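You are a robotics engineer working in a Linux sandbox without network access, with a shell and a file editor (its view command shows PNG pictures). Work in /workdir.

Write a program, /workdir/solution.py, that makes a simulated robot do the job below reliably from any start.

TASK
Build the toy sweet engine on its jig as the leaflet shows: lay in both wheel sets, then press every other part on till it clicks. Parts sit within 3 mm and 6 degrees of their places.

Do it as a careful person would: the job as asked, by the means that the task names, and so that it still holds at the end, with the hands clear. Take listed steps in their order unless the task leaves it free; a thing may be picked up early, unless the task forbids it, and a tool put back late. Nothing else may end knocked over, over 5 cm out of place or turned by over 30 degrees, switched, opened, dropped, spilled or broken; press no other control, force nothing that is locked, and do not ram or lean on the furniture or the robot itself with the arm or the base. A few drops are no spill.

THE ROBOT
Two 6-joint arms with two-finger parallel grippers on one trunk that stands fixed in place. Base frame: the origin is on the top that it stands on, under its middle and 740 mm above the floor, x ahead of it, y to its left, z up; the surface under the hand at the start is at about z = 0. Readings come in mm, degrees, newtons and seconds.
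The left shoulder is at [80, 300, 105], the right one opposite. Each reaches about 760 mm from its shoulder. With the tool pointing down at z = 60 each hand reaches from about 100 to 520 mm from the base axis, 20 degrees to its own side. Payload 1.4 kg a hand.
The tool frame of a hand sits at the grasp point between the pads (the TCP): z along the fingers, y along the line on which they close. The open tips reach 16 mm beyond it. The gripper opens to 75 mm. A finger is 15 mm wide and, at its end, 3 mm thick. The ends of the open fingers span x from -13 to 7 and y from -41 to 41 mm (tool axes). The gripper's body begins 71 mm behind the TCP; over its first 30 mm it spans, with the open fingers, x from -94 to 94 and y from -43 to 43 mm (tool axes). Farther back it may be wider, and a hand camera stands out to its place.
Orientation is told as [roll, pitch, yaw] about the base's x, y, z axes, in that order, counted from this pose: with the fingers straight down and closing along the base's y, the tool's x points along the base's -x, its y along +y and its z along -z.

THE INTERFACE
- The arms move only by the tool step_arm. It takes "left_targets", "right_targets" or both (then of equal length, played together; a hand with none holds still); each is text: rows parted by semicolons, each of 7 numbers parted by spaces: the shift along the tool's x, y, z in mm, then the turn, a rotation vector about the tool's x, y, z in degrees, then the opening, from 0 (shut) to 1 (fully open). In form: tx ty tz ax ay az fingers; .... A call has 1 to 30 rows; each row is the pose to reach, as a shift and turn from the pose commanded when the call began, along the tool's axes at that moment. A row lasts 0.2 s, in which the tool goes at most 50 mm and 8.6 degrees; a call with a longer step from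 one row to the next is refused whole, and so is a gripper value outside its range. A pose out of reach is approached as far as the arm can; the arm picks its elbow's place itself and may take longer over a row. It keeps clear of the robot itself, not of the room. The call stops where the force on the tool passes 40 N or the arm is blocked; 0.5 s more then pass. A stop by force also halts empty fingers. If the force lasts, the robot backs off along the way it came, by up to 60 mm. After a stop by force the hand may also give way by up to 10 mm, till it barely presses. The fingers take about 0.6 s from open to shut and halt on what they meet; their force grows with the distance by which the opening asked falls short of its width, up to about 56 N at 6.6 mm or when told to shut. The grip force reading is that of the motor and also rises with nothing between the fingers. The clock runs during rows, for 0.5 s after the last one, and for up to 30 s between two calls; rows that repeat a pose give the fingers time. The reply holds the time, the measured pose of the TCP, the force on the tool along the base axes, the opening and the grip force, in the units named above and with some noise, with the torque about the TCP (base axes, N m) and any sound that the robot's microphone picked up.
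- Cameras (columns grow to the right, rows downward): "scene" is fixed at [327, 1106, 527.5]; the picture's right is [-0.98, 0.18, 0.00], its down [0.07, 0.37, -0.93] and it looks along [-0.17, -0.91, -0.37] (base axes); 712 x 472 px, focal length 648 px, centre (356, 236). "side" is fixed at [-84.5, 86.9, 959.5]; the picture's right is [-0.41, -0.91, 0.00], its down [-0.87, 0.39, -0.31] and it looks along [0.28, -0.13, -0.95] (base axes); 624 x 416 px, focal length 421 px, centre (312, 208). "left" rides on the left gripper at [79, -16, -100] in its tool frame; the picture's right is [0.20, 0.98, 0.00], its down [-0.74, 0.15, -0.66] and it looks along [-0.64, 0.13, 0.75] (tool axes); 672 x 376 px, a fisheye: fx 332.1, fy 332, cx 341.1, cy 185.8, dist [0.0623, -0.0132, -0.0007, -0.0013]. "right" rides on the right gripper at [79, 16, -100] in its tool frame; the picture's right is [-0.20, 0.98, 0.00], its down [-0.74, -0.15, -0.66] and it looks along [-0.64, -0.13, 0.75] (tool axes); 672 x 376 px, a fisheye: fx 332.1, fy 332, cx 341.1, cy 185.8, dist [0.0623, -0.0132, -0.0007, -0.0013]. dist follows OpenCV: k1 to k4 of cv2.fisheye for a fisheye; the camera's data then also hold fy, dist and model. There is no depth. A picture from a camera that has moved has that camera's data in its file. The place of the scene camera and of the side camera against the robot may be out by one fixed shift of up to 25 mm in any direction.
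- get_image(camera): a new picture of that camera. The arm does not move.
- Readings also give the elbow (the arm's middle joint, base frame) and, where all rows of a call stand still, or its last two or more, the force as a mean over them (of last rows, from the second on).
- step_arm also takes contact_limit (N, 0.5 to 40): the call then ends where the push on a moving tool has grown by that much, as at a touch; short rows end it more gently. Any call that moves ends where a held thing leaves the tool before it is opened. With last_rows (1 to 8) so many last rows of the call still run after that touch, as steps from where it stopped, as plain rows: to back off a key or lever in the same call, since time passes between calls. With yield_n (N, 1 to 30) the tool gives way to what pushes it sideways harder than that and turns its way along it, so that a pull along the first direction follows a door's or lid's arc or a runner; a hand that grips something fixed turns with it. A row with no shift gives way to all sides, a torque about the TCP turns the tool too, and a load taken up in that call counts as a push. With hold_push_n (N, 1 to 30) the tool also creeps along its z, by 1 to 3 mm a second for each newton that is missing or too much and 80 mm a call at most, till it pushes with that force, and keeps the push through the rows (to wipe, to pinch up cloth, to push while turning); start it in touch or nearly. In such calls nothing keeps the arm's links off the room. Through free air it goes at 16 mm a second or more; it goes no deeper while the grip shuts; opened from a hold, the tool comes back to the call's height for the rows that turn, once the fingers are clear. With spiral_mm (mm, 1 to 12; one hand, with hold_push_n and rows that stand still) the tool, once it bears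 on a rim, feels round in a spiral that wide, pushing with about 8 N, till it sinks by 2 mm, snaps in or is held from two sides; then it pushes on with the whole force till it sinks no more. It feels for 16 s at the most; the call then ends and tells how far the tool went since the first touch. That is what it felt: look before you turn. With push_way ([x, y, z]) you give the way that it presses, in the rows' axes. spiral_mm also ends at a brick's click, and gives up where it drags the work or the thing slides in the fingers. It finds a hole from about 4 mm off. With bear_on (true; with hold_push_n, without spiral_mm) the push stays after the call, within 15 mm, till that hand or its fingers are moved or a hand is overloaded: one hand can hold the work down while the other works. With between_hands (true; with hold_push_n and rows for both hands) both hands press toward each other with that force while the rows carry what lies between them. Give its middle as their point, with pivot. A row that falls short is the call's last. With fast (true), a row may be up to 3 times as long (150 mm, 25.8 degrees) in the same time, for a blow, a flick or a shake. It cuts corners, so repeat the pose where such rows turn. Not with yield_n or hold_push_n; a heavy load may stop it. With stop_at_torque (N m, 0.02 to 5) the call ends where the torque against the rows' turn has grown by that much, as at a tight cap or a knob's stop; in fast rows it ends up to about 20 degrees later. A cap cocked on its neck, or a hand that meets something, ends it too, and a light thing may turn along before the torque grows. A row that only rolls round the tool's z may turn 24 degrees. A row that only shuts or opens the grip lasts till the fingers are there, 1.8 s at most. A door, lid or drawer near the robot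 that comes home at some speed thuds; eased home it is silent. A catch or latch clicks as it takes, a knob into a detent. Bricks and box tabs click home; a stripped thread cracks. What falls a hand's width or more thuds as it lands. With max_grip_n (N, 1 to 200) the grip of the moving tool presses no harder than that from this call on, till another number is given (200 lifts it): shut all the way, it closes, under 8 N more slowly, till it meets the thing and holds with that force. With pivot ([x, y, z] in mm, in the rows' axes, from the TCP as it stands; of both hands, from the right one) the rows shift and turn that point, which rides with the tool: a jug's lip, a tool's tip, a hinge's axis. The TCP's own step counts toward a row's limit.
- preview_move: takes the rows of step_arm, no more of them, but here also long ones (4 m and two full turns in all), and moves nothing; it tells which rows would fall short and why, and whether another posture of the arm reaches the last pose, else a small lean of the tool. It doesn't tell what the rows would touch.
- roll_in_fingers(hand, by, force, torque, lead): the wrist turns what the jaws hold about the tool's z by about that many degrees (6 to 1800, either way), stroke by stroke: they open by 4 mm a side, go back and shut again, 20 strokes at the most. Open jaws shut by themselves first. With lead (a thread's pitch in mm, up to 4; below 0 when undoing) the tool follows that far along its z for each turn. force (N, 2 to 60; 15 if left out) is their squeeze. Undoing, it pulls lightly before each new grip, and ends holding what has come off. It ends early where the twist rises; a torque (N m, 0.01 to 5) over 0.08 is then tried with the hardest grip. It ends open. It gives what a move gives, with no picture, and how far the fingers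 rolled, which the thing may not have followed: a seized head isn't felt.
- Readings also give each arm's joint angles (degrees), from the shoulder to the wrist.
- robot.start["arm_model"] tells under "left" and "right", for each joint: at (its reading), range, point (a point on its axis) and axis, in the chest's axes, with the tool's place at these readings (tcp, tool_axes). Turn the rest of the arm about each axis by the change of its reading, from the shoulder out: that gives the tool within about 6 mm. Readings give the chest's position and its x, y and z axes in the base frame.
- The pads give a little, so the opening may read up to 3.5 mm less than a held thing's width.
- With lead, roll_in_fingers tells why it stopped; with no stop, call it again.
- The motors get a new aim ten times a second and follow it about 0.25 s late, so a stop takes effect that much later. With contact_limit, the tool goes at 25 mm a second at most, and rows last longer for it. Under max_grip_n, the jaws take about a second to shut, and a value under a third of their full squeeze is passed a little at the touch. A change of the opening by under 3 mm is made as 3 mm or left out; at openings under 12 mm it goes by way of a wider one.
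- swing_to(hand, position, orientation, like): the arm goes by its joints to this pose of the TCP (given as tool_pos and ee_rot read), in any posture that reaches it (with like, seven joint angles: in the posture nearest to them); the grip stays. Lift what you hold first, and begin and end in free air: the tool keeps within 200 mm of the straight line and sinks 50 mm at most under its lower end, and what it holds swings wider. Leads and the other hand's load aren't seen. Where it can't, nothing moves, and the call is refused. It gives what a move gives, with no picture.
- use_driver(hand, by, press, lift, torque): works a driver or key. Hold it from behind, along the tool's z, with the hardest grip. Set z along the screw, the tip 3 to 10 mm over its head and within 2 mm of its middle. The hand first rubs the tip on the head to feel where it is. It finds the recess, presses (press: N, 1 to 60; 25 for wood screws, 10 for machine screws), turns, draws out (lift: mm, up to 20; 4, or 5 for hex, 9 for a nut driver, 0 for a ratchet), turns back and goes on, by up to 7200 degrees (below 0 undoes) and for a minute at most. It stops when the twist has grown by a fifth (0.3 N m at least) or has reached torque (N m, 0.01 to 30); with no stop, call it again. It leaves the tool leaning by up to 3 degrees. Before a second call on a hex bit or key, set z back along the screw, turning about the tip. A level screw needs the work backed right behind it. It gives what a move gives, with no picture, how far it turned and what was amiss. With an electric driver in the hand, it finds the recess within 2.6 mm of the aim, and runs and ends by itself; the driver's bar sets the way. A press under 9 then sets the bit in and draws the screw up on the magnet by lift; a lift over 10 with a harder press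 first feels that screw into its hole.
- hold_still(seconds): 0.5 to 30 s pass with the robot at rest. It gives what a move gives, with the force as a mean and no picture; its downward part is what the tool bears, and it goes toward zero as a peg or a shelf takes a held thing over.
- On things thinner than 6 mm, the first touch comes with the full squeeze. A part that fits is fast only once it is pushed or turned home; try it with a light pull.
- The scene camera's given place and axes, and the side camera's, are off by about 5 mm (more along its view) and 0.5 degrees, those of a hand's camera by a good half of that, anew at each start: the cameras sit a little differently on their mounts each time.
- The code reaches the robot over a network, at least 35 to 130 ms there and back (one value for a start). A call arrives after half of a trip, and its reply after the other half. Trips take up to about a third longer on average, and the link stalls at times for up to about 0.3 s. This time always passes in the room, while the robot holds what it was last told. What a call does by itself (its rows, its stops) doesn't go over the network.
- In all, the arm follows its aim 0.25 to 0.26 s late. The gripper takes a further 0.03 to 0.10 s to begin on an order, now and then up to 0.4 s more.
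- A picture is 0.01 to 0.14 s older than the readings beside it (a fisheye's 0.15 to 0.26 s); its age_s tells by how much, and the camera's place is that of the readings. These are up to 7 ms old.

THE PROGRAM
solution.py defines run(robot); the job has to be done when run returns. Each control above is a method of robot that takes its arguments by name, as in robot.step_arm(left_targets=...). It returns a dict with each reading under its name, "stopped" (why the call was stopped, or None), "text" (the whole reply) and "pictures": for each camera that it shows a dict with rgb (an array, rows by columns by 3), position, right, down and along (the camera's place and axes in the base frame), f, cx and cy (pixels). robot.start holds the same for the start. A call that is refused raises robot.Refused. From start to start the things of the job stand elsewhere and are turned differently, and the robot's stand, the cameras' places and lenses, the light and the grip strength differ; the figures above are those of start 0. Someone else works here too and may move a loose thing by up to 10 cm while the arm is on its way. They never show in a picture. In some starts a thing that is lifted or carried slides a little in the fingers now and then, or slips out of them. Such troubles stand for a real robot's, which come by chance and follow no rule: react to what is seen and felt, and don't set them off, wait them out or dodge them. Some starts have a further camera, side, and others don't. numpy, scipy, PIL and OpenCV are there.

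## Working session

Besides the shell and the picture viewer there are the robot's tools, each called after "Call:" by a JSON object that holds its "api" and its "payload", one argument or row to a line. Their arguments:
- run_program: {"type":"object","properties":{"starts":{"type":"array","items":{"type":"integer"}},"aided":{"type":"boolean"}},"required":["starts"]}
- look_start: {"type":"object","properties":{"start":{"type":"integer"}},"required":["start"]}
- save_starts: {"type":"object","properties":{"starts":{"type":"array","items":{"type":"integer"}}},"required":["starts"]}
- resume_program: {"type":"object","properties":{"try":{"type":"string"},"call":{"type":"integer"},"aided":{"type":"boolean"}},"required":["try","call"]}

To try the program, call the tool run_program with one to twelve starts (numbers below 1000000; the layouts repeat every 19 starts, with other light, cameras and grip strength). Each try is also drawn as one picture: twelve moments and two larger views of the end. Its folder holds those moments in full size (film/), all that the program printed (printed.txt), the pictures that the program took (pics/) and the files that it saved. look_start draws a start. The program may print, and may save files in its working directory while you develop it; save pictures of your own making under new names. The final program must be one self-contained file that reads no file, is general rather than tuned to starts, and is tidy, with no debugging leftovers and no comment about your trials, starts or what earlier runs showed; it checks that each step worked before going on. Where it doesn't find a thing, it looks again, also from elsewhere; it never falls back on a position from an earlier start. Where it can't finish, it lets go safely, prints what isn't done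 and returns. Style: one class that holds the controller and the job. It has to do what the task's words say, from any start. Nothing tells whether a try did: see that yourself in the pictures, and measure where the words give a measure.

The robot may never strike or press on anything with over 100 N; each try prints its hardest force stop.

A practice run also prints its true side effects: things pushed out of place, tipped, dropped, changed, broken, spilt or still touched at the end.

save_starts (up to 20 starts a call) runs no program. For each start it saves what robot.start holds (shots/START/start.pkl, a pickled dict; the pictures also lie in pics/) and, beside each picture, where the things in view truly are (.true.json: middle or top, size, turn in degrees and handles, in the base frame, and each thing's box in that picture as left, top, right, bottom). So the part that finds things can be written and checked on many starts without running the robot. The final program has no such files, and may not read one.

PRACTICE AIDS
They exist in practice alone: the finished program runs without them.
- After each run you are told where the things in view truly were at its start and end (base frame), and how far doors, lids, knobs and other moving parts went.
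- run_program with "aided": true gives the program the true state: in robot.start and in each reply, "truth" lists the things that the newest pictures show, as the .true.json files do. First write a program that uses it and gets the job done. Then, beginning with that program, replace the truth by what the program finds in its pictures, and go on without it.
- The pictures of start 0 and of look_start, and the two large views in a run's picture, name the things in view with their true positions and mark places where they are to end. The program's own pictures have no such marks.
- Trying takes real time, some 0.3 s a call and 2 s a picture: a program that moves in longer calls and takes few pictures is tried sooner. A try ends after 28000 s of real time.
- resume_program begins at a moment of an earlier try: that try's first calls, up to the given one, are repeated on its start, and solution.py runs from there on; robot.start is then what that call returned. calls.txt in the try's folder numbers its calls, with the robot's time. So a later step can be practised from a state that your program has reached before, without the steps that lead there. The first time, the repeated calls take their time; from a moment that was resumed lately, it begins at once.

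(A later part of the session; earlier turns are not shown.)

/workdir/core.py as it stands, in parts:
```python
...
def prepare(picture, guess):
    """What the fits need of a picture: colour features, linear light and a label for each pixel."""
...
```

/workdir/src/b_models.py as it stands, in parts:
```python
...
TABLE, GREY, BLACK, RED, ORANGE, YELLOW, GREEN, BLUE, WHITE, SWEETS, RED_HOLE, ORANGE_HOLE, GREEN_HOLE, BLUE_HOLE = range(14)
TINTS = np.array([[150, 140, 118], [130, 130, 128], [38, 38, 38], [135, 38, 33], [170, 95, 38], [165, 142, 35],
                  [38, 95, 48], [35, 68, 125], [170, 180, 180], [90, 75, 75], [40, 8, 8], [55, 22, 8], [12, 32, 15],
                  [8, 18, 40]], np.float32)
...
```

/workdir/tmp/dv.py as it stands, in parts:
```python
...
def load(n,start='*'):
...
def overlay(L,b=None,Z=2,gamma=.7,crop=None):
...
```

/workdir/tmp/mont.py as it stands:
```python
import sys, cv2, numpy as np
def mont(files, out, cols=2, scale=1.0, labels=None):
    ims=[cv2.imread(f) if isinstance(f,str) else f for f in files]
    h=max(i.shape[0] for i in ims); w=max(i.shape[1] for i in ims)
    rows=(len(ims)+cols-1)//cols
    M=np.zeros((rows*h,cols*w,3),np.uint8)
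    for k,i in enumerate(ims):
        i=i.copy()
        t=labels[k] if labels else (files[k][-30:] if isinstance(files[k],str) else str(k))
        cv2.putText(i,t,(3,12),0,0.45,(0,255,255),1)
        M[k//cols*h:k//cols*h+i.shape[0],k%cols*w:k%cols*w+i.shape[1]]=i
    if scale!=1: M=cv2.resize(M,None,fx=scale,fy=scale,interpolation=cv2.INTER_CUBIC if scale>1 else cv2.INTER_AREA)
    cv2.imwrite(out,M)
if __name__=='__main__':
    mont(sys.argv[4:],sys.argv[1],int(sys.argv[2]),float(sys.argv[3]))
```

```bash
cd /workdir && cat src/g_*.py src/h_*.py
```

```text
    # ------------------------------------------------------------ planning

    def pose_costs(self, hand, tools, gap, space):
        """What it costs to have the tool at these poses, by the room for the hand and for the joints."""
        q = self.joints_for(hand, tools)
        room, costs = slack(q), np.full(len(tools), np.inf)
        rows = np.flatnonzero((room > 4) & (norm(forward(q)[:, :2, 3], axis=1) > 85))
        fingers, body = hand_points(gap)
        costs[rows] = (2 * np.exp((4 - room[rows]) / 5) + crowding(space, tools[rows], fingers, FINGER_MARGINS)
                       + crowding(space, tools[rows], body, BODY_MARGINS)
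                       + crowding(space, shoulder(hand) @ links(q[rows])[1], WRIST, BODY_MARGINS))
        return np.where(costs < 1000, costs, np.inf)

    def staging_spots(self, radius, space):
        """Places on the table where a part has room, the roomiest first and none close to another."""
        spots = lattice(np.arange(130, 421, 10), np.arange(-520, 361, 10))
        bare = (space[FINGER_MARGINS[0]] < 0).astype(np.uint8)
        room = MAP_CELL * cv2.distanceTransform(bare, cv2.DIST_L2, 3)[tuple(map_cells(spots).T)]
        chosen = []
        for k in np.argsort(-room):
            if room[k] > radius + 12 and all(norm(spots[k] - spots[j]) > 42 for j in chosen):
                chosen.append(k)
        return spots[chosen], 0.75 * np.exp((radius + 12 - room[chosen]) / 15)

    def plan(self, name, aside=False, without=()):
        """The first move of the cheapest way to the seat: a hand, a hold, and where that takes the part.

        Each hold is a node; holds are linked by the poses on the table at which one leaves the part and
        another takes it. With aside, any roomy place will do."""
        kind, thing, space = PARTS[name], self.things[name], self.free_space([name, *without])
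        holds, start = holds_of(kind), self.frame(name)
        faces = sorted({0, thing.face} | ({1} if kind.faces[thing.face][2, 2] < -0.9 else set()))
        rests = {face: [setting_down(kind, kind.faces[face], hold) for hold in holds] for face in faces}

        def costs(hand, poses, hold):
            tools = poses @ hold.pose
            result = self.pose_costs(hand, tools, hold.gap, space)
            for bad, penalty in self.arms[hand].avoid:
                result += penalty * ((norm(tools[:, :3, 3] - bad[:3, 3], axis=1) < 30) & (tools[:, :3, 0] @ bad[:3, 0] > 0.97))
            return result

        nodes = [(hand, k) for hand in HANDS for k in range(len(holds))]
        starts, seats = start @ symmetries(kind, start), self.frame(kind.base) @ kind.seat @ symmetries(kind, np.eye(4))
        taking, finishing = np.full((len(nodes), len(starts)), np.inf), np.full((len(nodes), len(seats)), np.inf)
        for row, (hand, k) in enumerate(nodes):
            rest, tilt = rests[thing.face][k], tilt_of(holds[k].pose)
            if rest and not rest.lean:
                taking[row] = rest.cost + 0.5 * holds[k].rank + costs(hand, starts, holds[k])
            if tilt < 31 and holds[k].rank < kind.seating_grips and not aside:
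                finishing[row] = 0.08 * tilt + holds[k].rank + costs(hand, seats, holds[k])
        onward, goals = finishing.min(1), [(None, seats[k]) for k in finishing.argmin(1)]
        if (taking.min(1) + onward).min() > REGRASP_COST:
            spots, crowded = self.staging_spots(kind.shape.radius, self.free_space() if aside else space)
            crowded += norm(spots - start[:2, 3], axis=1) / 1000
            places = (shift(*spots.T)[:, None] @ turn("z", np.arange(0, 360, 15))).reshape(-1, 4, 4)
            stages = {face: np.full((len(nodes), len(places)), np.inf, np.float32) for face in faces}
            for face in faces:
                for row, (hand, k) in enumerate(nodes):
                    turning = sum(rests[other][k] is not None for other in faces) > 1
                    if rests[face][k] and (turning or k % 3 == 0 or np.isfinite(onward[row])):
                        stages[face][row] = (rests[face][k].cost + np.repeat(crowded, 24)
                                             + costs(hand, places @ rests[face][k].pose, holds[k]))
            for face in faces * 4:
                level = np.array([rests[face][k] is not None and not rests[face][k].lean for _, k in nodes])
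                remaining = (stages[face][level] + onward[level, None]).min(0, initial=np.inf)
                order = len(symmetries(kind, kind.faces[face]))
                remaining = np.tile(remaining.reshape(len(spots), order, 24 // order).min(1), order).ravel()
                totals = stages[face] + (0 if aside else remaining) + REGRASP_COST
                for row in np.flatnonzero(totals.min(1, initial=np.inf) < onward):
                    best = totals[row].argmin()
                    onward[row], goals[row] = totals[row, best], (face, places[best] @ rests[face][nodes[row][1]].pose)
        totals = taking + onward[:, None]
        if not np.isfinite(totals.min()):
            return None
        row, variant = np.unravel_index(totals.argmin(), totals.shape)
        thing.rest = thing.rest @ inv(start) @ starts[variant]
        (hand, k), (face, pose) = nodes[row], goals[row]
        return Record(name=name, hand=hand, hold=holds[k], face=face, pose=pose, cost=totals.min())

    def choose(self, name, aside=False):
        """The best move that the robot's check against its own body lets pass."""
        for _ in range(25):
            move = self.plan(name, aside)
            if move is None or move.cost > 50:
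                break
            self.park(OTHER[move.hand])
            for tool in (self.frame(name) @ move.hold.pose, move.pose @ move.hold.pose):
                q = self.joints_for(move.hand, tool)
                if not self.allowed(move.hand, [PARKED[move.hand] * (0, 1, 1, 1, 1, 1), raised(q, np.array(60.0)), q]):
                    self.arms[move.hand].avoid.append((tool, 50))
                    break
            else:
                return move
        return None

    def viewpoints(self, hand, target, distance, space):
        """Postures that show a point well, each with its cost and the camera's bearing."""
        mount = self.arms[hand].mount
        sight = np.array([-np.sin(np.radians(24)), -mount[1, 3] / distance, np.cos(np.radians(24))])
        yaw, pitch, roll = lattice(np.arange(0, 360, 15), (-30, -15, 0, 15), (-25, 0, 25)).T
        tools = shift(*target) @ turn("z", yaw) @ turn("y", pitch) @ turn("x", roll) @ DOWN @ shift(*-(mount[:3, 3] + distance * sight))
        costs = self.pose_costs(hand, tools, 75, space) + 0.02 * tilt_of(tools) + crowding(space, tools, hand_points(75)[0], BODY_MARGINS)
        return self.joints_for(hand, tools), costs, yaw

    def inspect(self, hand, target, count, wanted=(), distance=200, until=lambda: False):
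        """Looks at a point from several sides; gives the number of pictures taken."""
        self.park(OTHER[hand])
        space, taken = self.free_space(), 0
        postures, costs, bearings = self.viewpoints(hand, target, distance, space)
        costs += 0.004 * np.abs(postures - self.arms[hand].q).max(1)
        for _ in range(count + 2):
            best = costs.argmin()
            if taken == count or costs[best] > 100 or (taken and until()):
                break
            if self.travel(hand, postures[best], space):
                self.carve(self.look(hand, wanted, target))
                taken += 1
            costs += 4 * np.exp(-((bearings - bearings[best] + 180) % 360 - 180) ** 2 / 50 ** 2)
        return taken

    def survey(self):
        """Sweeps both cameras over the table from high up, finds the parts and maps what else stands there.
        An arm swings outward only as far as it has seen the table go on."""
        sweeps = []
        for hand in HANDS:
            arm, side, azimuth, steps = self.arms[hand], SIDE[hand], -85, (25, 15)
            self.park(OTHER[hand])
            self.park(hand)
            arm.opening = 0.1
            while azimuth < 95:
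                postures = np.array([[side * (azimuth + step), -12, 97, 84, side * 27, -side * 88] for step in steps])
                space, (_, wrists, _, tools) = ceilings(self.walls(), []), shoulder(hand) @ links(postures)
                roomy = crowding(space, wrists, WRIST, BODY_MARGINS) + crowding(space, tools, hand_points(75)[1], BODY_MARGINS) < 1
                if not roomy.any():
                    break
                posture = postures[roomy.argmax()]
                azimuth = side * posture[0]
                if self.allowed(hand, [posture]):
                    if not self.glide(hand, [posture]):
                        break
                    wanted = [name for name in KINDS if name not in self.things or self.things[name].parent is None]
                    sweeps.append((self.look(hand, sorted(wanted, key=lambda name: name in self.things)), copy.copy(arm)))
                    self.carve(sweeps[-1][0])
            self.glide(hand, [PARKED[hand]])
        return sweeps

    def map_table(self, sweeps):
        """Carves the free space anew from earlier pictures, with the calibration as it now stands."""
        arms, self.votes[:] = dict(self.arms), False
        for view, arm in sweeps:
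            self.arms[view.hand] = arm
            self.carve(view)
        self.arms = arms

    # ------------------------------------------------------------ handling

    def in_hand(self, move):
        return inv(self.tool(move.hand)) @ self.frame(move.name)

    def above(self, hand, tool, height):
        return raised(self.joints_for(hand, tool), np.array(float(height)))

    def swung(self, hand, tool, low, high):
        """A pose of the tool, raised by the shoulder alone to about the hand's present height."""
        q, height = self.joints_for(hand, tool), np.clip(self.tool(hand)[2, 3] - tool[2, 3], low, high)
        return tool @ inv(forward(q)) @ forward(q - shoulder_step(q, height))

    def approach(self, hand, tool, height):
        """Travels to a height over a pose of the tool."""
        self.park(OTHER[hand])
        if not self.travel(hand, self.above(hand, tool, height), then=[self.joints_for(hand, tool)]):
            if self.held(hand) and self.arms[hand].gap < 4:
                raise RuntimeError("it has left the fingers")
            self.arms[hand].avoid.append((tool, 20))
            raise RuntimeError("the way there is barred")

    def lower(self, hand, tool, height):
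        """Goes straight down, or up, to a height over a pose of the tool."""
        start = self.tool(hand)[2, 3] - tool[2, 3]
        self.glide(hand, [self.above(hand, tool, h) for h in np.linspace(start, height, 4)], 6)

    def lift(self, hand, height):
        q = self.arms[hand].q
        self.glide(hand, [raised(q, np.array(h)) for h in np.linspace(0, height, 4)[1:]], 8)

    def sink(self, hand, depth):
        """Lowers the tool with the shoulder alone, which leaves the other joints as they are."""
        arm = self.arms[hand]
        aim = arm.q + self.drag(hand, arm.q, np.eye(6)[1]) + shoulder_step(arm.q, depth)
        self.send(hand, list(np.linspace(arm.aim, aim, 7)[1:]))

    def press(self, hand, force):
        """Pushes straight down, harder step by step, till something clicks or the force is reached."""
        arm, clicks = self.arms[hand], self.clicks
        for _ in range(24):
            if self.clicks > clicks or arm.force[2] > force:
                break
            step = np.clip(3.5 * softness(arm.q), 1.5, 7)
            if not self.send(hand, [backward(shift(z=-step * share) @ forward(arm.aim)) for share in (0.5, 1, 1)]):
                break

    def confirm(self, move, planned, search=False):
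        """Makes sure that the part to be taken still lies where the plan has it."""
        self.look(move.hand, *([move.name], planned[:3, 3]) if search else ())
        if move.name not in self.things or self.things[move.name].doubts:
            raise RuntimeError("it is not where it was")
        apart = untwist(inv(planned) @ self.frame(move.name) @ move.hold.pose)
        if norm(apart[:3]) > 10 or norm(apart[3:]) > 10:
            raise RuntimeError("it lies otherwise than planned")

    def watch(self, move):
        """Looks at the held part, which may have slid in the fingers or out of them."""
        name, arm = move.name, self.arms[move.hand]
        if arm.gap < 4:
            raise RuntimeError("it has left the fingers")
        self.loosen(name, 0.3 * np.array(IN_THE_FINGERS))
        self.look(move.hand)
        if self.things[name].doubts or abs(arm.gap + 1 - move.hold.width) > 4:
            raise RuntimeError("it has shifted in the fingers")

    def take(self, move):
        """Picks a part up from the table."""
        name, hand, hold, arm = move.name, move.hand, move.hold, self.arms[move.hand]

        def grasp(height=0.0):
            return shift(z=height) @ self.frame(name) @ hold.pose

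        planned = grasp()
        depth = carry(self.frame(name), SHAPES[name].corners)[:, 2].max() - carry(planned, hand_points(hold.gap)[0])[:, 2].min()
        arm.opening = hold.gap / 75
        self.approach(hand, planned, depth + 20)
        self.confirm(move, planned, search=True)
        self.lower(hand, grasp(), depth + 4)
        self.confirm(move, planned)
        self.settle(hand, lambda: grasp(depth + 4), (1, 1, 0.2, 0.3, 0.3, 0.3), (hold.gap - hold.width) / 5)
        self.lower(hand, grasp(), 1)
        self.confirm(move, planned)
        self.settle(hand, grasp, (1, 1, 1, 0.3, 0.3, 0.3), 1.2)
        if norm(self.tool(hand)[:3, 3] - grasp()[:3, 3]) > 3.5:
            arm.avoid.append((planned, 3))
            raise RuntimeError("the fingers do not get round it")
        move.origin = Record(**vars(move) | dict(face=self.things[name].face, pose=self.frame(name)))
        self.set_gap(hand, 0, max_grip_n=GRIP)
        self.loosen(name, NUDGED)
        if abs(arm.gap + 1 - hold.width) > 4:
            self.set_gap(hand, hold.gap)
            arm.avoid.append((planned, 3))
            raise RuntimeError("the fingers missed it")
        self.look(hand, fingers=True)
        self.hand_over(name, hand, IN_THE_FINGERS)
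        self.lift(hand, 30)
        self.watch(move)

    def release(self, move, parent, local, spread):
        """Lets go of the part, which now rests on something, and rises clear of it."""
        hand, name = move.hand, move.name
        self.relax(hand)
        self.set_gap(hand, move.hold.gap)
        self.place(name, parent, local, spread, move.face or 0)
        self.lift(hand, carry(self.frame(name), SHAPES[name].corners)[:, 2].max() - self.tool(hand)[2, 3] + 40)

    def put(self, move, careful=True):
        """Sets the held part down on the table."""
        name, hand, kind = move.name, move.hand, PARTS[move.name]

        def target():
            return move.pose @ (inv(self.in_hand(move)) if careful else move.hold.pose)

        self.approach(hand, target(), 25)
        if careful:
            self.watch(move)
            self.look(hand, around=move.pose[:3, 3])
            if not self.fits_in(move, target()):
                raise RuntimeError("there is no room to set it down")
        self.lower(hand, target(), 4)
        self.settle(hand, lambda: self.swung(hand, target(), 2, 6), (0.2, 0.2, 0.5, 1, 1, 0.3), 1.2)
        self.sink(hand, carry(self.frame(name), kind.shape.corners)[:, 2].min() + 4)
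        resting = self.frame(name) @ inv(setting_down(kind, kind.faces[move.face], move.hold).pose)
        resting = shift(*resting[:2, 3]) @ turn("z", untwist(resting)[5]) @ kind.faces[move.face]
        self.release(move, None, resting, NUDGED)
        self.look(hand, [name], resting[:3, 3])

    def fits_in(self, move, tool):
        """Whether the hand and what it holds have room at a pose over the table."""
        space, (fingers, body) = self.free_space(), hand_points(move.hold.gap)
        points = np.vstack([fingers, body, carry(self.in_hand(move), SHAPES[move.name].points[::10])])
        return crowding(space, tool[None], points, FINGER_MARGINS)[0] < 1000 and carry(tool, body)[:, 2].min() > 3

    def seat(self, move):
        """Lays a wheel set into its slots, or presses another part onto its pegs till it clicks."""
        name, hand, kind = move.name, move.hand, PARTS[move.name]
        local = min(kind.seat @ symmetries(kind, np.eye(4)), key=lambda pose: norm((self.frame(kind.base) @ pose - move.pose)[:3, :3]))
        wheels = kind.shape is WHEELS
        entry, clicks = SLOT_DEPTH if wheels else PEG_HEIGHT, self.clicks

        def target(height, beside=(0, 0)):
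            tool = self.frame(kind.base) @ shift(z=height) @ local @ inv(self.in_hand(move))
            return shift(*tool[:2, :2] @ beside) @ tool

        def standing():
            return (inv(self.frame(kind.base) @ local) @ self.frame(name))[2, 3]

        self.approach(hand, target(0), entry + 18)
        for beside in SEARCH:
            self.watch(move)
            self.lower(hand, target(0, beside), entry + 4.5)
            for _ in range(5):
                self.watch(move)
                if not self.settle(hand, lambda: self.swung(hand, target(entry - 0.5, beside), 2.5, 5.5),
                                   (1, 1, 0.5, 0.4, 0.4, 0.4 if kind.order < 3 else 0.05), 0.8 if wheels else 0.42, 2):
                    break
            self.sink(hand, standing() + (2 if wheels else 0))
            self.press(hand, 2 if wheels else PROBING_FORCE)
            if not wheels and self.clicks == clicks and standing() < entry - 2:
                self.press(hand, PRESSING_FORCE)
            self.loosen("chassis", JOSTLED)
            if wheels:
                self.watch(move)
            if standing() < 1.5 if wheels else self.clicks > clicks:
                self.release(move, kind.base, local, IN_THE_SLOTS if wheels else SEATED)
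                self.look(hand)
                return
            self.relax(hand)
            self.lift(hand, entry + 8 - standing())
        self.arms[hand].avoid.append((target(0), 6))
        raise RuntimeError("it does not go home")

    def let_go(self, move):
        """After a mishap: takes a part that is still held back to where it lay, and rises clear."""
        hand, arm = move.hand, self.arms[move.hand]
        if self.held(hand) and arm.gap < 4:
            self.place(move.name, None, shift(*self.tool(hand)[:2, 3]), ANYWHERE)
            self.things[move.name].doubts = 1
        self.relax(hand)
        if self.tool(hand)[2, 3] < 70 or self.held(hand):
            self.lift(hand, max(25, 80 - self.tool(hand)[2, 3]))
        if self.held(hand):
            self.put(move.origin, careful=False)

    # ------------------------------------------------------------ the job

    def begin(self):
        """Calibrates the cameras against the fingers, surveys the table and calibrates the arms at the jig."""
        for hand in HANDS:
            self.look(hand, fingers=True)
            self.glide(hand, [raised(self.arms[hand].q, np.array(50.0), 90), PARKED[hand]])
        sweeps = self.survey()
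        self.map_table(sweeps)
        if "jig" not in self.things:
            self.find("jig")
        for hand in HANDS[::-1]:
            self.inspect(hand, self.middle("chassis"), 3)
        self.map_table(sweeps)

    def find(self, name):
        """Searches for a thing round its last place, then all over the table, at last from close by."""
        def found():
            return name in self.things

        places = [self.middle(name) * (1, 1, 0)] if found() else []
        self.things.pop(name, None)
        for place in places:
            self.inspect(HANDS[int(place[1] < 0)], place, 3, [name], 240, found)
        if not found():
            self.survey()
        for place in lattice((120, 260, 400), np.arange(-480, 301, 130), [0]):
            if found():
                return
            self.inspect(HANDS[int(place[1] < 0)], place, 1, [name], 240)
        if not found():
            raise RuntimeError("it is nowhere to be seen")

    def make_room(self, name):
        """For a part that no hold reaches: looks closer, and else plans to move a neighbour away."""
        place = self.middle(name)
        for spot in (place, self.middle(PARTS[name].base)):
            self.inspect(HANDS[int(spot[1] < 0)], spot, 3, [name])
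        move = self.choose(name) if name in self.things else None
        neighbours = sorted(set(self.loose()) - {name}, key=lambda other: norm(self.middle(other) - place))[:3]
        for group in [[other] for other in neighbours] + [neighbours]:
            if move is None and name in self.things and self.plan(name, without=group):
                move = next(filter(None, (self.choose(other, aside=True) for other in group)), None)
        if move is None:
            raise RuntimeError("no hand can get at it")
        return move

    def missing(self):
        """The parts that are not yet on the engine, in the leaflet's order."""
        return [name for name, kind in PARTS.items() if name not in self.things or self.things[name].parent != kind.base]

    def advance(self, name):
        """Takes a part one move nearer to its seat."""
        if name not in self.things or self.things[name].doubts:
            self.find(name)
        move = self.choose(name) or self.make_room(name)
        try:
            self.take(move)
            if move.face is None:
                self.seat(move)
            else:
                self.put(move)
        except (RuntimeError, self.robot.Refused):
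            self.let_go(move)
            raise

    def assemble(self):
        """Fits the parts in their order, with a limited number of moves for each."""
        moves = dict.fromkeys(PARTS, 0)
        while self.missing() and moves[self.missing()[0]] < 12:
            name = self.missing()[0]
            moves[name] += 1
            try:
                self.advance(name)
            except (RuntimeError, self.robot.Refused) as trouble:
                print(f"{name}: {trouble}")

    def build(self):
        self.begin()
        self.assemble()
        for hand in HANDS:
            self.park(hand)
        print("Not fitted: " + ", ".join(self.missing()) if self.missing() else "The engine is built.")


def run(robot):
    EngineBuilder(robot).build()
```

```bash
cd /workdir && cat src/dev.py tmp/dv.py tmp/ev.py tmp/ed.py tmp/full.py mk.sh; cat tmp/layouts.py; df -h /workdir; du -sh runs/*
```

```text
# ================================================================ development harness
import pickle, time, zlib, traceback
np.set_printoptions(suppress=True, linewidth=220, precision=2)
TRUE = {'engine deck': 'deck', 'cab roof': 'roof', 'engine cab': 'cab', 'coal bunker': 'bunker', 'sweet-filled boiler': 'boiler',
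        'engine chimney': 'chimney', 'steam dome': 'dome', 'wheel set': 'wheels', 'engine chassis': 'chassis'}


class Tap:
    def __init__(s, robot):
        s.robot, s.start, s.Refused, s.n, s.pics, s.log, s.truth, s.last = robot, robot.start, robot.Refused, 0, 0, [], [], None

    def __getattr__(s, name):
        def call(**k):
            r = getattr(s.robot, name)(**k); s.n += 1
            if name == 'get_image':
                s.pics += 1; s.truth = r.get('truth', []); s.picture = r['pictures'][k['camera']]
            else:
                s.log.append((s.n, name, k, {a: b for a, b in r.items() if a not in ('pictures', 'truth')}))
                if name != 'preview_move': s.last = r
                odd = {a: b for a, b in r.items() if b and not a.startswith(('left_', 'right_', 'chest', 'time_s', 'text', 'pictures', 'truth', 'taken', 'stopped in', 'stops so')) and 'joints allow' not in a}
                if odd and name != 'preview_move': print('   #%d' % s.n, odd)
                if name == 'preview_move' and 'fall short' in r['text']: print('   #%d preview:' % s.n, r['text'][:160].replace('\n', ' '))
            return r
        return call


class Dev(EngineBuilder):
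    quiet = seating = False

    def __init__(s, robot):
        s.looks, s.moves, s.t0, s.notes = [], [], time.time(), []
        tap = Tap(robot)
        if len(robot.start.get('pictures') or {}) < 3:
            tap.last = robot.start; tap.start = pickle.load(open('/workdir/shots/0/start.pkl', 'rb'))
        super().__init__(tap)

    def snap(s):
        return copy.deepcopy(dict(state=s.state, covariance=s.covariance, things=s.things, arms=s.arms))

    def look(s, hand, wanted=(), around=None, fingers=False):
        before = s.snap(); t = time.process_time()
        v = super().look(hand, wanted, around, fingers)
        after = s.snap(); del after['covariance']; w, V = np.linalg.eigh(before['covariance']); before['covariance'] = np.linalg.qr((V * np.sqrt(w.clip(0))).T)[1].astype(np.float32)[np.triu_indices(len(w))]
        s.looks.append(dict(n=s.robot.n, hand=hand, wanted=list(wanted), around=around, fingers=fingers, picture={k: x for k, x in s.robot.picture.items() if k != 'rgb'}, truth=s.robot.truth, before=before, after=after))
        if not s.quiet:
            print('  look %d #%d %s %.1fs' % (len(s.looks) - 1, s.robot.n, hand[0], time.process_time() - t),
                  ' '.join('%s:%.2f%s' % (n[:5], f.merit, '' if f.shown > .55 else '(%.1f)' % f.shown) for n, f in v.fits.items()),
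                  '| new', [n for n in s.things if n not in before['things'] or not np.allclose(before['things'][n].anchor, s.things[n].anchor)])
        return v

    def send(s, hand, aims, **k):
        a = s.arms[hand]; b = (a.q.copy(), a.aim.copy(), a.friction.copy())
        r = super().send(hand, aims, **k)
        s.moves.append((s.robot.n, hand, b, np.array(aims), __import__('sys')._getframe(1).f_code.co_name, k, a.q.copy(), a.aim.copy(), a.force))
        return r

    def off(s, name, tag=''):
        k = PARTS[name]; seat = s.frame(k.base) @ k.seat; T = s.frame(name)
        e = min((untwist(inv(seat @ y) @ T) for y in symmetries(k, np.eye(4))), key=lambda e: norm(e[3:])); h = s.things[name].parent
        print('   #%d %s %s off' % (s.robot.n, name, tag), e, *(('F', s.robot.last[h + '_force'], 'gap', s.arms[h].gap, 'aim-q', s.arms[h].aim - s.arms[h].q) if h in HANDS and s.robot.last else ()))
        return e

    def true(s, name):
        for t in s.robot.truth:
            if t['name'] in TRUE and TRUE[t['name']] in (name.split()[-1], 'chassis' * s.seating): print('      TRUE', t['name'], t['centre'], t['yaw'], t['tilt'])

    def settle(s, hand, target, weights, tolerance, tries=6):
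        n = s.robot.n; e0 = untwist(inv(shift(*target()[:3, 3])) @ target() @ inv(s.tool(hand)) @ shift(*target()[:3, 3]))
        r = super().settle(hand, target, weights, tolerance, tries); print('   settle', e0, '->', untwist(inv(shift(*target()[:3, 3])) @ target() @ inv(s.tool(hand)) @ shift(*target()[:3, 3])), 'in', r) if r else 0; return r

    def plan(s, name, *a, **k):
        t = time.process_time(); m = super().plan(name, *a, **k)
        print('  PLAN', name, 'face', s.things[name].face, '%.1fs' % (time.process_time() - t), m and (m.hand, 'w', m.hold.width, 'tilt %.0f' % tilt_of(m.hold.pose), 'pick tilt %.0f' % tilt_of(s.frame(name) @ m.hold.pose), 'to face', m.face, m.pose[:3, 3].round(), 'cost %.1f' % m.cost))
        return m

    def press(s, hand, force):
        n = s.held(hand)[0]; super().press(hand, force); s.off(n, 'pressed %d' % force)

    def sink(s, hand, depth):
        n = s.held(hand)[0]
        if s.seating: s.off(n, 'READY')
        super().sink(hand, depth)

    def seat(s, move):
        s.seating = True; s.current = move; s.checkpoint('seat ' + move.name)
        try: super().seat(move); s.off(move.name, 'SEATED'); s.true(move.name)
        finally: s.seating = False

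    def take(s, move):
        s.seating = False; super().take(move)
        print('   #%d in hand' % s.robot.n, untwist(s.in_hand(move) @ move.hold.pose), 'gap', s.arms[move.hand].gap, s.robot.last[move.hand + '_gripper_force'])

    def put(s, move, careful=True):
        super().put(move, careful); print('   #%d put' % s.robot.n, careful, 'face', s.things[move.name].face, s.middle(move.name)); s.true(move.name)

    def advance(s, name):
        s.checkpoint('advance ' + name); super().advance(name)

    def let_go(s, move):
        s.notes.append('#%d %s: %s' % (s.robot.n, move.name, __import__('sys').exc_info()[1])); print('   MISHAP', s.notes[-1]); s.true(move.name); super().let_go(move)

    def allow_slide(s, view, name):
        c = s.covariance[s.block[name], s.block[name]][0, 0]; super().allow_slide(view, name)
        if s.covariance[s.block[name], s.block[name]][0, 0] > c + 1: print('   #%d SLIDE' % s.robot.n, name)

    def report(s):
        for n, t in s.things.items():
            T = s.frame(n); print('   %-13s on %-8s face %d merit %.2f doubts %d' % (n, t.parent, t.face, t.merit, t.doubts), carry(T, SHAPES[n].centre).round(1), 'yaw %.1f' % np.degrees(np.arctan2(T[1, 0], T[0, 0])))
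        for h in HANDS: print('   ', h, {k: v.round(2).tolist() for k, v in vars(s.errors(h)).items() if k != 'wander'}, '\n      fric', s.arms[h].friction.T.round(2).tolist(), 'stic', s.arms[h].stiction)

    def begin(s):
        super().begin(); s.report()

    def find(s, name):
        s.notes.append('#%d find %s' % (s.robot.n, name)); print('   FIND', name); super().find(name)

    def make_room(s, name):
        s.notes.append('#%d room %s' % (s.robot.n, name)); print('   ROOM', name); return super().make_room(name)

    def checkpoint(s, tag):
        d = s.snap(); d['votes'] = np.packbits(s.votes); d['extra'] = {k: v for k, v in vars(s).items() if k in ('clicks', 'current')}
        pickle.dump(d, open('cp_%d.pkl' % s.robot.n, 'wb')); print('== checkpoint', tag, 'call', s.robot.n, 'real %.0fs' % (time.time() - s.t0))

    def restore(s, path):
        s.robot.n = int(path.split('_')[-1][:-4])
        d = pickle.load(open(path, 'rb')); s.votes = np.unpackbits(d.pop('votes'))[:s.votes.size].reshape(s.votes.shape).astype(bool); vars(s).update(d.pop('extra')); vars(s).update(d)

    def dump(s):
        pickle.dump(dict(looks=s.looks, moves=s.moves, calls=s.robot.log, votes=np.packbits(s.votes)), open('log.pkl', 'wb'))
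        print('calls', s.robot.n, 'pictures', s.robot.pics, 'real %.0fs cpu %.0fs' % (time.time() - s.t0, time.process_time()))


def run(robot):
    b = Dev(robot)
    try:
        experiment(b)
    except Exception:
        traceback.print_exc(file=__import__('sys').stdout)
    b.dump(); print('NOTES', b.notes)
import sys; sys.path[:0]=['/workdir','/workdir/tmp']
import pickle,glob,copy,time
import core
from core import *
from mont import mont
np.set_printoptions(suppress=True,linewidth=220,precision=2)
class Pic(dict):
    def __missing__(s,k):
        if k=='rgb': return cv2.imread(s['file'])[:,:,::-1].copy()
        raise KeyError(k)
def folder(n,start='*'): return glob.glob('/workdir/runs/%03d_start%s'%(n,start))[0]
def load(n,start='*'):
    d=folder(n,start); G=pickle.load(open(d+'/log.pkl','rb'))
    files=sorted(glob.glob(d+'/pics/*.png'),key=lambda f:int(f.split('/')[-1].split('_')[0]))[-len(G['looks']):]
    for L,f in zip(G['looks'],files):
        assert L['hand'] in f
        if 'rgb' not in L['picture']:
            L['picture']=Pic(L['picture'],file=f); k=len(L['before']['state']); R=np.zeros((k,k)); R[np.triu_indices(k)]=L['before']['covariance']
            L['before']['covariance']=L['after']['covariance']=R.T@R
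    G['at']={L['n']:L for L in G['looks']}
    return G
class Fake:
    Refused=ValueError
    def __init__(s): s.start=pickle.load(open('/workdir/shots/0/start.pkl','rb')); s.picture=None
    def get_image(s,camera): return {'pictures':{camera:s.picture}}
def builder(snap=None):
    b=EngineBuilder(Fake())
    if snap: vars(b).update(copy.deepcopy(snap))
    return b
def redo(L,b=None,wanted=None):
    if b is None: b=builder(L['before'])
    b.robot.picture=L['picture']
    return b,b.look(L['hand'],L['wanted'] if wanted is None else wanted,L['around'],L['fingers'])
def overlay(L,b=None,Z=2,gamma=.7,crop=None):
    b=b or builder(L['after']); V=prepare(L['picture'],None)
    im=cv2.resize((255*(L['picture']['rgb'][:,:,::-1]/255.)**gamma).astype(np.uint8),None,fx=Z,fy=Z,interpolation=cv2.INTER_CUBIC)
    for t in b.things.values(): t.doubts=0
    it=b.scenery(L['hand'])
    for k in range(len(it)-1):
        e=outline(V,it[k],it[:k]+it[k+1:])
        for (u,v),p in zip(project(V.lens,carry(it[k][1],e.points)),e.plain): cv2.circle(im,(int((u+.5)*Z*4-2),int((v+.5)*Z*4-2)),2,(0,255,0) if p else (255,0,255),-1,cv2.LINE_AA,2)
    if crop: im=im[int(crop[1]*Z):int(crop[3]*Z),int(crop[0]*Z):int(crop[2]*Z)]
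    return np.ascontiguousarray(im)
def show(n,start,idx,cols=3,Z=1,**k):
    G=load(n,start); mont([overlay(G['at'][i],Z=Z,**k) for i in idx],'/workdir/tmp/a.png',cols,1,[str(i) for i in idx])
def heightmap(b,f='/workdir/tmp/b.png'):
    H=b.free_space()[2]; im=cv2.applyColorMap((np.sqrt(H.clip(0,280)/280)*255).astype(np.uint8),cv2.COLORMAP_JET); im[H<0]=255
    cv2.imwrite(f,cv2.resize(np.ascontiguousarray(im[::-1,::-1]),None,fx=1.6,fy=1.6,interpolation=cv2.INTER_NEAREST))
def edges(L,name,b=None,Z=6,half=50):
    b=b or builder(L['after']); V=prepare(L['picture'],None); V.hand=L['hand']
    for t in b.things.values(): t.doubts=0
    f=b.fit(V,[name])[name]; m=SHAPES[name]; e=outline(V,(m,f.pose),b.scenery(V.hand,[name]))
    px=project(V.lens,carry(f.pose,e.points)); off,sure=find_edges(V,e,px,2)
    c=project(V.lens,carry(f.pose,m.centre)); half=max(18,1.2*m.radius*332/norm(carry(f.pose,m.centre))); Z=240/half
    M=np.array([[Z,0,240-Z*c[0]],[0,Z,240-Z*c[1]]]); im=cv2.warpAffine((255*(L['picture']['rgb'][:,:,::-1]/255.)**.7).astype(np.uint8),M,(480,480),flags=cv2.INTER_CUBIC)
    for p,a,o,s,pl in zip(px,e.across,off,sure,e.plain):
        A=M[:,:2]@p+M[:,2]; B=A+Z*o*a
        cv2.line(im,tuple(A.astype(int)),tuple(B.astype(int)),(0,int(255*s),int(255*(1-s))),1); cv2.circle(im,tuple(A.astype(int)),1,(255,255,0) if pl else (255,255,255),-1)
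    cv2.putText(im,'%s ov %.2f found %.2f shown %.2f merit %.2f'%(name,f.overlap,f.found,f.shown,f.merit),(3,470),0,.5,(255,255,255),1)
    return im
def cp(n,start='*',call=None):
    f=sorted(glob.glob(folder(n,start)+'/cp_%s.pkl'%(call or '*')),key=lambda f:int(f.split('_')[-1][:-4]))[0]
    d=pickle.load(open(f,'rb')); b=builder(); b.votes=np.unpackbits(d.pop('votes'))[:b.votes.size].reshape(b.votes.shape).astype(bool); d.pop('extra'); vars(b).update(d); return b
def dry(b,verbose=True):
    tot=[]
    for n,k in PARTS.items():
        if n not in b.things: print('  MISSING',n); b.place(n,k.base,k.seat,SEATED); continue
        s=''
        for hop in range(7):
            t=time.time(); m=b.plan(n)
            if m is None: s+=' NONE'; break
            s+=' | %s w%d pick%.0f c%.1f'%(m.hand[0],m.hold.width,tilt_of(b.frame(n)@m.hold.pose)*np.sign(-(b.frame(n)@m.hold.pose)[2,0]),m.cost)
            T=m.pose@m.hold.pose; s+=' %s%.0f'%('SEAT' if m.face is None else 'f%d(%d,%d)'%(m.face,*m.pose[:2,3]),tilt_of(T)*np.sign(-T[2,0]))
            if m.face is None: break
            P=m.pose; R=P@inv(setting_down(k,k.faces[m.face],m.hold).pose); b.place(n,None,R@k.faces[m.face],NUDGED,m.face)
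        tot.append(hop+1); b.place(n,k.base,k.seat,SEATED)
        if verbose or 'NONE' in s or hop>2: print('  %-12s'%n,s)
    return tot
def plot(series,xl,yl,title='',W=520,H=380):
    im=np.full((H,W,3),255,np.uint8); f=lambda x,y:(int((x-xl[0])/(xl[1]-xl[0])*W),int(H-(y-yl[0])/(yl[1]-yl[0])*H))
    for x in np.arange(np.ceil(xl[0]/xl[2])*xl[2],xl[1],xl[2]): cv2.line(im,f(x,yl[0]),f(x,yl[1]),(220,)*3); cv2.putText(im,'%g'%round(x,3),(f(x,0)[0],H-3),0,.35,(0,0,0))
    for y in np.arange(np.ceil(yl[0]/yl[2])*yl[2],yl[1],yl[2]): cv2.line(im,f(xl[0],y),f(xl[1],y),(220,)*3); cv2.putText(im,'%g'%round(y,3),(2,f(0,y)[1]),0,.35,(0,0,0))
    for (X,Y),c in zip(series,[(200,0,0),(0,0,220),(0,150,0),(0,150,200),(150,0,150),(0,0,0)]):
        for x,y in zip(X,Y): cv2.circle(im,f(x,y),2,c,-1)
    cv2.putText(im,title,(40,14),0,.5,(0,0,0)); cv2.rectangle(im,(0,0),(W-1,H-1),(0,0,0)); return im
from dv import *
TRUE={'engine deck':'deck','cab roof':'roof','engine cab':'cab','coal bunker':'bunker','sweet-filled boiler':'boiler','engine chimney':'chimney','steam dome':'dome','wheel set':'wheels','engine chassis':'chassis'}
def cases(runs,step=3):
    for n,st in runs:
        G=load(n,st)
        for L in G['looks'][22::step]: yield n,st,L
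def there(b,L,name):
    c=b.middle('chassis' if name=='jig' else name); k='chassis' if name=='jig' else name.split()[-1]
    d=[norm(c-t['centre']) for t in L['truth'] if TRUE.get(t['name'])==k]
    return min(d) if d else None
def run(runs,step):
    out=[]
    for n,st,L in cases(runs,step):
        b=builder(L['after']); V=prepare(L['picture'],b.arms[L['hand']].table); V.hand=L['hand']
        for t in b.things.values(): t.doubts=0
        par={k:t.parent for k,t in b.things.items()}
        for name,f in b.track(V).items():
            if f.shown>.55 and f.length>12: out.append((n,st,L['n'],name,'table' if par[name] is None else 'held' if par[name] in HANDS else 'seated',there(b,L,name),f.overlap,f.found,f.merit))
    return out
if __name__=='__main__':
    from multiprocessing import Pool
    runs=eval(sys.argv[1]); out=sum(Pool(2).starmap(run,[([r],int(sys.argv[2])) for r in runs]),[]); pickle.dump(out,open('tmp/ev.pkl','wb'))
    for k in ['jig','chassis','wheels','deck','boiler','cab','bunker','roof','chimney','dome']:
        for w in ('table','held','seated'):
            o=[x for x in out if x[3].endswith(k) and x[4]==w and x[5] is not None and x[5]<12]
            if o: a=np.array([x[6:] for x in o]); print('%-8s %-6s %4d'%(k,w,len(o)),'ov',np.percentile(a[:,0],[2,10,50]),'found',np.percentile(a[:,1],[2,10,50]),'merit',np.percentile(a[:,2],[2,10,50]),[(x[1],x[2]) for x in sorted(o,key=lambda x:x[8])[:2]])
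    print('absent',[(x[1],x[2],x[3],round(x[8],2)) for x in out if x[5] is not None and x[5]>14][:20])
def sub(p,*pairs):
    p='/workdir/src/'+p; s=open(p).read()
    for a,b in zip(pairs[::2],pairs[1::2]):
        assert s.count(a)==1,(s.count(a),a)
        s=s.replace(a,b)
    open(p,'w').write(s)
def cut(p,start,end,new):
    p='/workdir/src/'+p; s=open(p).read(); assert s.count(start)==1,(s.count(start),start)
    i=s.index(start); j=s.index(end,i+len(start)) if end else len(s)
    open(p,'w').write(s[:i]+new+s[j:])


def experiment(b):
    b.build(); b.report(); print(' ' * 2400); print(b.missing())
#!/bin/sh
cd /workdir; cat src/[a-h]_*.py > core.py; cat core.py src/dev.py $1 > solution.py; python3 -c "import ast;ast.parse(open('solution.py').read())"
import json,glob,numpy as np,cv2,pickle,sys
sys.path[:0]=['/workdir','/workdir/tmp']
from mont import mont
ims=[];ALL={}
COL={'wheel set':(200,100,0),'engine deck':(0,0,200),'sweet-filled boiler':(0,150,0),'engine cab':(255,0,0),'cab roof':(60,60,255),'coal bunker':(0,140,255),'engine chimney':(0,0,0),'steam dome':(0,200,220),'engine chassis':(50,50,50)}
for s in range(19):
    th=[]
    for f in glob.glob(f'shots/{s}/pics/*.true.json'):
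        for t in json.load(open(f))['things']:
            if not any(u['name']==t['name'] and np.linalg.norm(np.subtract(u['centre'],t['centre']))<3 for u in th): th.append(t)
    ALL[s]=th
    im=np.full((330,640,3),235,np.uint8); P=lambda x,y:(int(320-y*.55),int(310-x*.55))
    for y in(300,-300):
        cv2.circle(im,P(60,y),18,(0,0,0),1); cv2.circle(im,P(60,y),int(460*.55),(180,180,180),1)
    for t in th:
        c=t['centre']; sx,sy,sz=t['size']; n=t['name']
        if n in('engine cab','sweet-filled boiler'): sy=sz
        if n=='coal bunker': sx=sz
        if n=='engine chassis': 
            a=np.radians(t['yaw']); R=np.array([[np.cos(a),-np.sin(a)],[np.sin(a),np.cos(a)]]); q=np.array([[1,1],[1,-1],[-1,-1],[-1,1]])*[102,45]@R.T+c[:2]+R@[4.5,0]
            cv2.polylines(im,[np.array([P(*p) for p in q])],True,(120,120,120),1)
        a=np.radians(t['yaw']); R=np.array([[np.cos(a),-np.sin(a)],[np.sin(a),np.cos(a)]]); q=np.array([[1,1],[1,-1],[-1,-1],[-1,1]])*[sx/2,sy/2]@R.T+c[:2]
        q=np.array([P(*p) for p in q])
        if n in COL: cv2.fillPoly(im,[q],COL[n])
        else: cv2.polylines(im,[q],True,(150,0,150),1)
    cv2.putText(im,str(s)+' n=%d'%sum(t['name'] in COL for t in th),(5,40),0,.7,(0,0,0),2)
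    ims.append(im)
pickle.dump(ALL,open('tmp/layouts.pkl','wb'))
mont(ims[:10],'tmp/a.png',3,1.0); mont(ims[10:],'tmp/b.png',3,1.0)
print(sorted({t['name'] for th in ALL.values() for t in th}))
Filesystem      Size  Used Avail Use% Mounted on
/dev/vda        252G  2.2G   79G   3% /
8.3M	runs/002_start0
1.4M	runs/003_start9
38M	runs/004_start9
1.4M	runs/005_start10
1.1M	runs/006_start9
1.2M	runs/007_start9
21M	runs/008_start9
36M	runs/009_start9
31M	runs/010_start9
36M	runs/011_start9
93M	runs/012_start9
5.5M	runs/013_start3
5.8M	runs/013_start9
83M	runs/014_start9
75M	runs/015_start0
146M	runs/015_start11
112M	runs/015_start3
36M	runs/015_start4
```

```bash
cd /workdir && grep -n "MISHAP\|PLAN\|look" runs/015_start4/printed.txt | sed -n 20,60p; cat > tmp/t.py <<'E'
from dv import *
G=load(15,4)
print([ (L['n'],L['hand']) for L in G['looks']][20:50])
E
python3 tmp/t.py
```

```text
20:  look 19 #72 l 0.5s jig:0.80 chass:0.90 cab:0.83 bunke:0.93 chimn:0.76 dome:0.75 rear :0.62 deck:0.85 | new []
21:  look 20 #76 l 0.7s jig:0.84(0.5) chass:0.88 front:0.65 cab:0.74 bunke:0.89 chimn:0.84 dome:0.74 boile:0.84 deck:0.80 roof:0.00(0.0) | new []
22:  look 21 #79 l 0.6s jig:0.68 chass:0.83 cab:0.77 bunke:0.91 chimn:0.00(0.0) dome:0.75 boile:0.88 deck:0.80 roof:0.65 | new []
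39:  PLAN front wheels face 0 0.1s ('right', 'w', 49, 'tilt 0', 'pick tilt 0', 'to face', None, array([ 232., -162.,   22.]), 'cost 0.3')
40:  look 22 #88 r 0.4s jig:0.54 chass:0.87 front:0.49 cab:0.80 rear :0.00(0.0) | new []
41:  look 23 #90 r 0.3s jig:0.53 chass:0.81 front:0.44 cab:0.83 rear :0.00(0.0) | new []
43:  look 24 #93 r 0.2s jig:0.51(0.5) chass:0.75 front:0.38 cab:0.81(0.5) rear :0.00(0.0) | new []
44:   MISHAP #93 front wheels: it is not where it was
50:  look 25 #98 r 0.3s jig:0.63 chass:0.90 cab:0.80 dome:0.66 rear :0.30(0.1) | new ['front wheels']
51:  PLAN front wheels face 0 0.1s ('right', 'w', 49, 'tilt 0', 'pick tilt 0', 'to face', None, array([ 232., -162.,   22.]), 'cost 0.3')
52:  look 26 #103 r 0.4s jig:0.57 chass:0.88 cab:0.79 rear :0.00(0.0) front:0.50 | new []
53:  look 27 #105 r 0.3s jig:0.53 chass:0.79 cab:0.84 rear :0.00(0.0) front:0.43 | new []
54:  look 28 #107 r 0.2s jig:0.50(0.5) chass:0.73 cab:0.83(0.5) rear :0.00(0.0) front:0.36 | new []
55:   MISHAP #107 front wheels: it is not where it was
61:  look 29 #112 r 0.4s jig:0.62 chass:0.90 cab:0.80 dome:0.66 rear :0.32(0.2) | new ['front wheels']
62:  PLAN front wheels face 0 0.1s ('right', 'w', 49, 'tilt 0', 'pick tilt 0', 'to face', None, array([ 232., -162.,   22.]), 'cost 0.3')
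63:  look 30 #117 r 0.4s jig:0.57 chass:0.90 cab:0.80 rear :0.00(0.0) front:0.50 | new []
64:  look 31 #119 r 0.3s jig:0.53 chass:0.80 cab:0.84 rear :0.00(0.0) front:0.45 | new []
65:  look 32 #121 r 0.2s jig:0.50(0.5) chass:0.75 cab:0.81(0.5) rear :0.00(0.0) front:0.38 | new []
66:   MISHAP #121 front wheels: it is not where it was
72:  look 33 #126 r 0.3s jig:0.64 chass:0.90 cab:0.79 dome:0.62 rear :0.36(0.2) | new ['front wheels']
73:  PLAN front wheels face 0 0.1s ('right', 'w', 49, 'tilt 0', 'pick tilt 0', 'to face', None, array([ 232., -162.,   22.]), 'cost 0.3')
74:  look 34 #131 r 0.4s jig:0.57 chass:0.89 cab:0.80 rear :0.00(0.0) front:0.50 | new []
75:  look 35 #133 r 0.3s jig:0.53 chass:0.80 cab:0.82 rear :0.00(0.0) front:0.42 | new []
76:  look 36 #135 r 0.2s jig:0.52(0.5) chass:0.74 cab:0.83(0.5) rear :0.00(0.0) front:0.38 | new []
77:   MISHAP #135 front wheels: it is not where it was
83:  look 37 #140 r 0.3s jig:0.63 chass:0.88 cab:0.79 dome:0.64 rear :0.33(0.1) | new ['front wheels']
84:  PLAN front wheels face 0 0.1s ('right', 'w', 49, 'tilt 0', 'pick tilt 0', 'to face', None, array([ 232., -162.,   22.]), 'cost 0.3')
85:  look 38 #145 r 0.4s jig:0.57 chass:0.88 cab:0.79 rear :0.00(0.0) front:0.53 | new []
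86:  look 39 #147 r 0.3s jig:0.54 chass:0.79 cab:0.83 rear :0.00(0.0) front:0.44 | new []
87:  look 40 #149 r 0.2s jig:0.51(0.5) chass:0.71 cab:0.81(0.5) rear :0.00(0.0) front:0.37 | new []
88:   MISHAP #149 front wheels: it is not where it was
94:  look 41 #154 r 0.2s jig:0.63 chass:0.89 cab:0.79 dome:0.65 rear :0.42(0.3) | new ['front wheels']
95:  PLAN front wheels face 0 0.1s ('right', 'w', 49, 'tilt 0', 'pick tilt 0', 'to face', None, array([ 232., -162.,   22.]), 'cost 0.3')
96:  look 42 #159 r 0.4s jig:0.59 chass:0.87 cab:0.80 rear :0.00(0.0) front:0.52 | new []
97:  look 43 #161 r 0.2s jig:0.56 chass:0.81 cab:0.83 rear :0.00(0.0) front:0.46 | new []
98:  look 44 #163 r 0.2s jig:0.52(0.5) chass:0.71 cab:0.79(0.5) rear :0.00(0.0) front:0.36 | new []
99:   MISHAP #163 front wheels: it is not where it was
105:  look 45 #168 r 0.2s jig:0.65 chass:0.92 cab:0.80 dome:0.67 rear :0.46(0.3) | new ['front wheels']
106:  PLAN front wheels face 0 0.1s ('right', 'w', 49, 'tilt 0', 'pick tilt 0', 'to face', None, array([ 232., -162.,   22.]), 'cost 0.3')
107:  look 46 #173 r 0.4s jig:0.56 chass:0.89 cab:0.78 rear :0.00(0.0) front:0.49 | new []
[(76, 'left'), (79, 'left'), (88, 'right'), (90, 'right'), (93, 'right'), (98, 'right'), (103, 'right'), (105, 'right'), (107, 'right'), (112, 'right'), (117, 'right'), (119, 'right'), (121, 'right'), (126, 'right'), (131, 'right'), (133, 'right'), (135, 'right'), (140, 'right'), (145, 'right'), (147, 'right'), (149, 'right'), (154, 'right'), (159, 'right'), (161, 'right'), (163, 'right'), (168, 'right'), (173, 'right'), (175, 'right'), (177, 'right'), (182, 'right')]
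```

```bash
cd /workdir && cat >> tmp/dv.py <<'E'
def labelim(V):
    t=np.vstack([TINTS*1.4,[[255,0,255]]*4]).clip(0,255).astype(np.uint8); t[BLACK]=0; t[GREY]=(120,140,160)
    return np.ascontiguousarray(t[V.labels][:,:,::-1])
E
cat > tmp/t.py <<'E'
from dv import *
ims=[]
for st,c in [(4,93),(11,828),(0,107),(0,146)]:
    G=load(15,st); L=G['at'][c]; V=prepare(L['picture'],L['before']['arms'][L['hand']].table)
    ims+=[overlay(L,Z=1,gamma=1),labelim(V)]
mont(ims,'tmp/a.png',2,1.0)
E
python3 tmp/t.py
```

```text
(no output)
```

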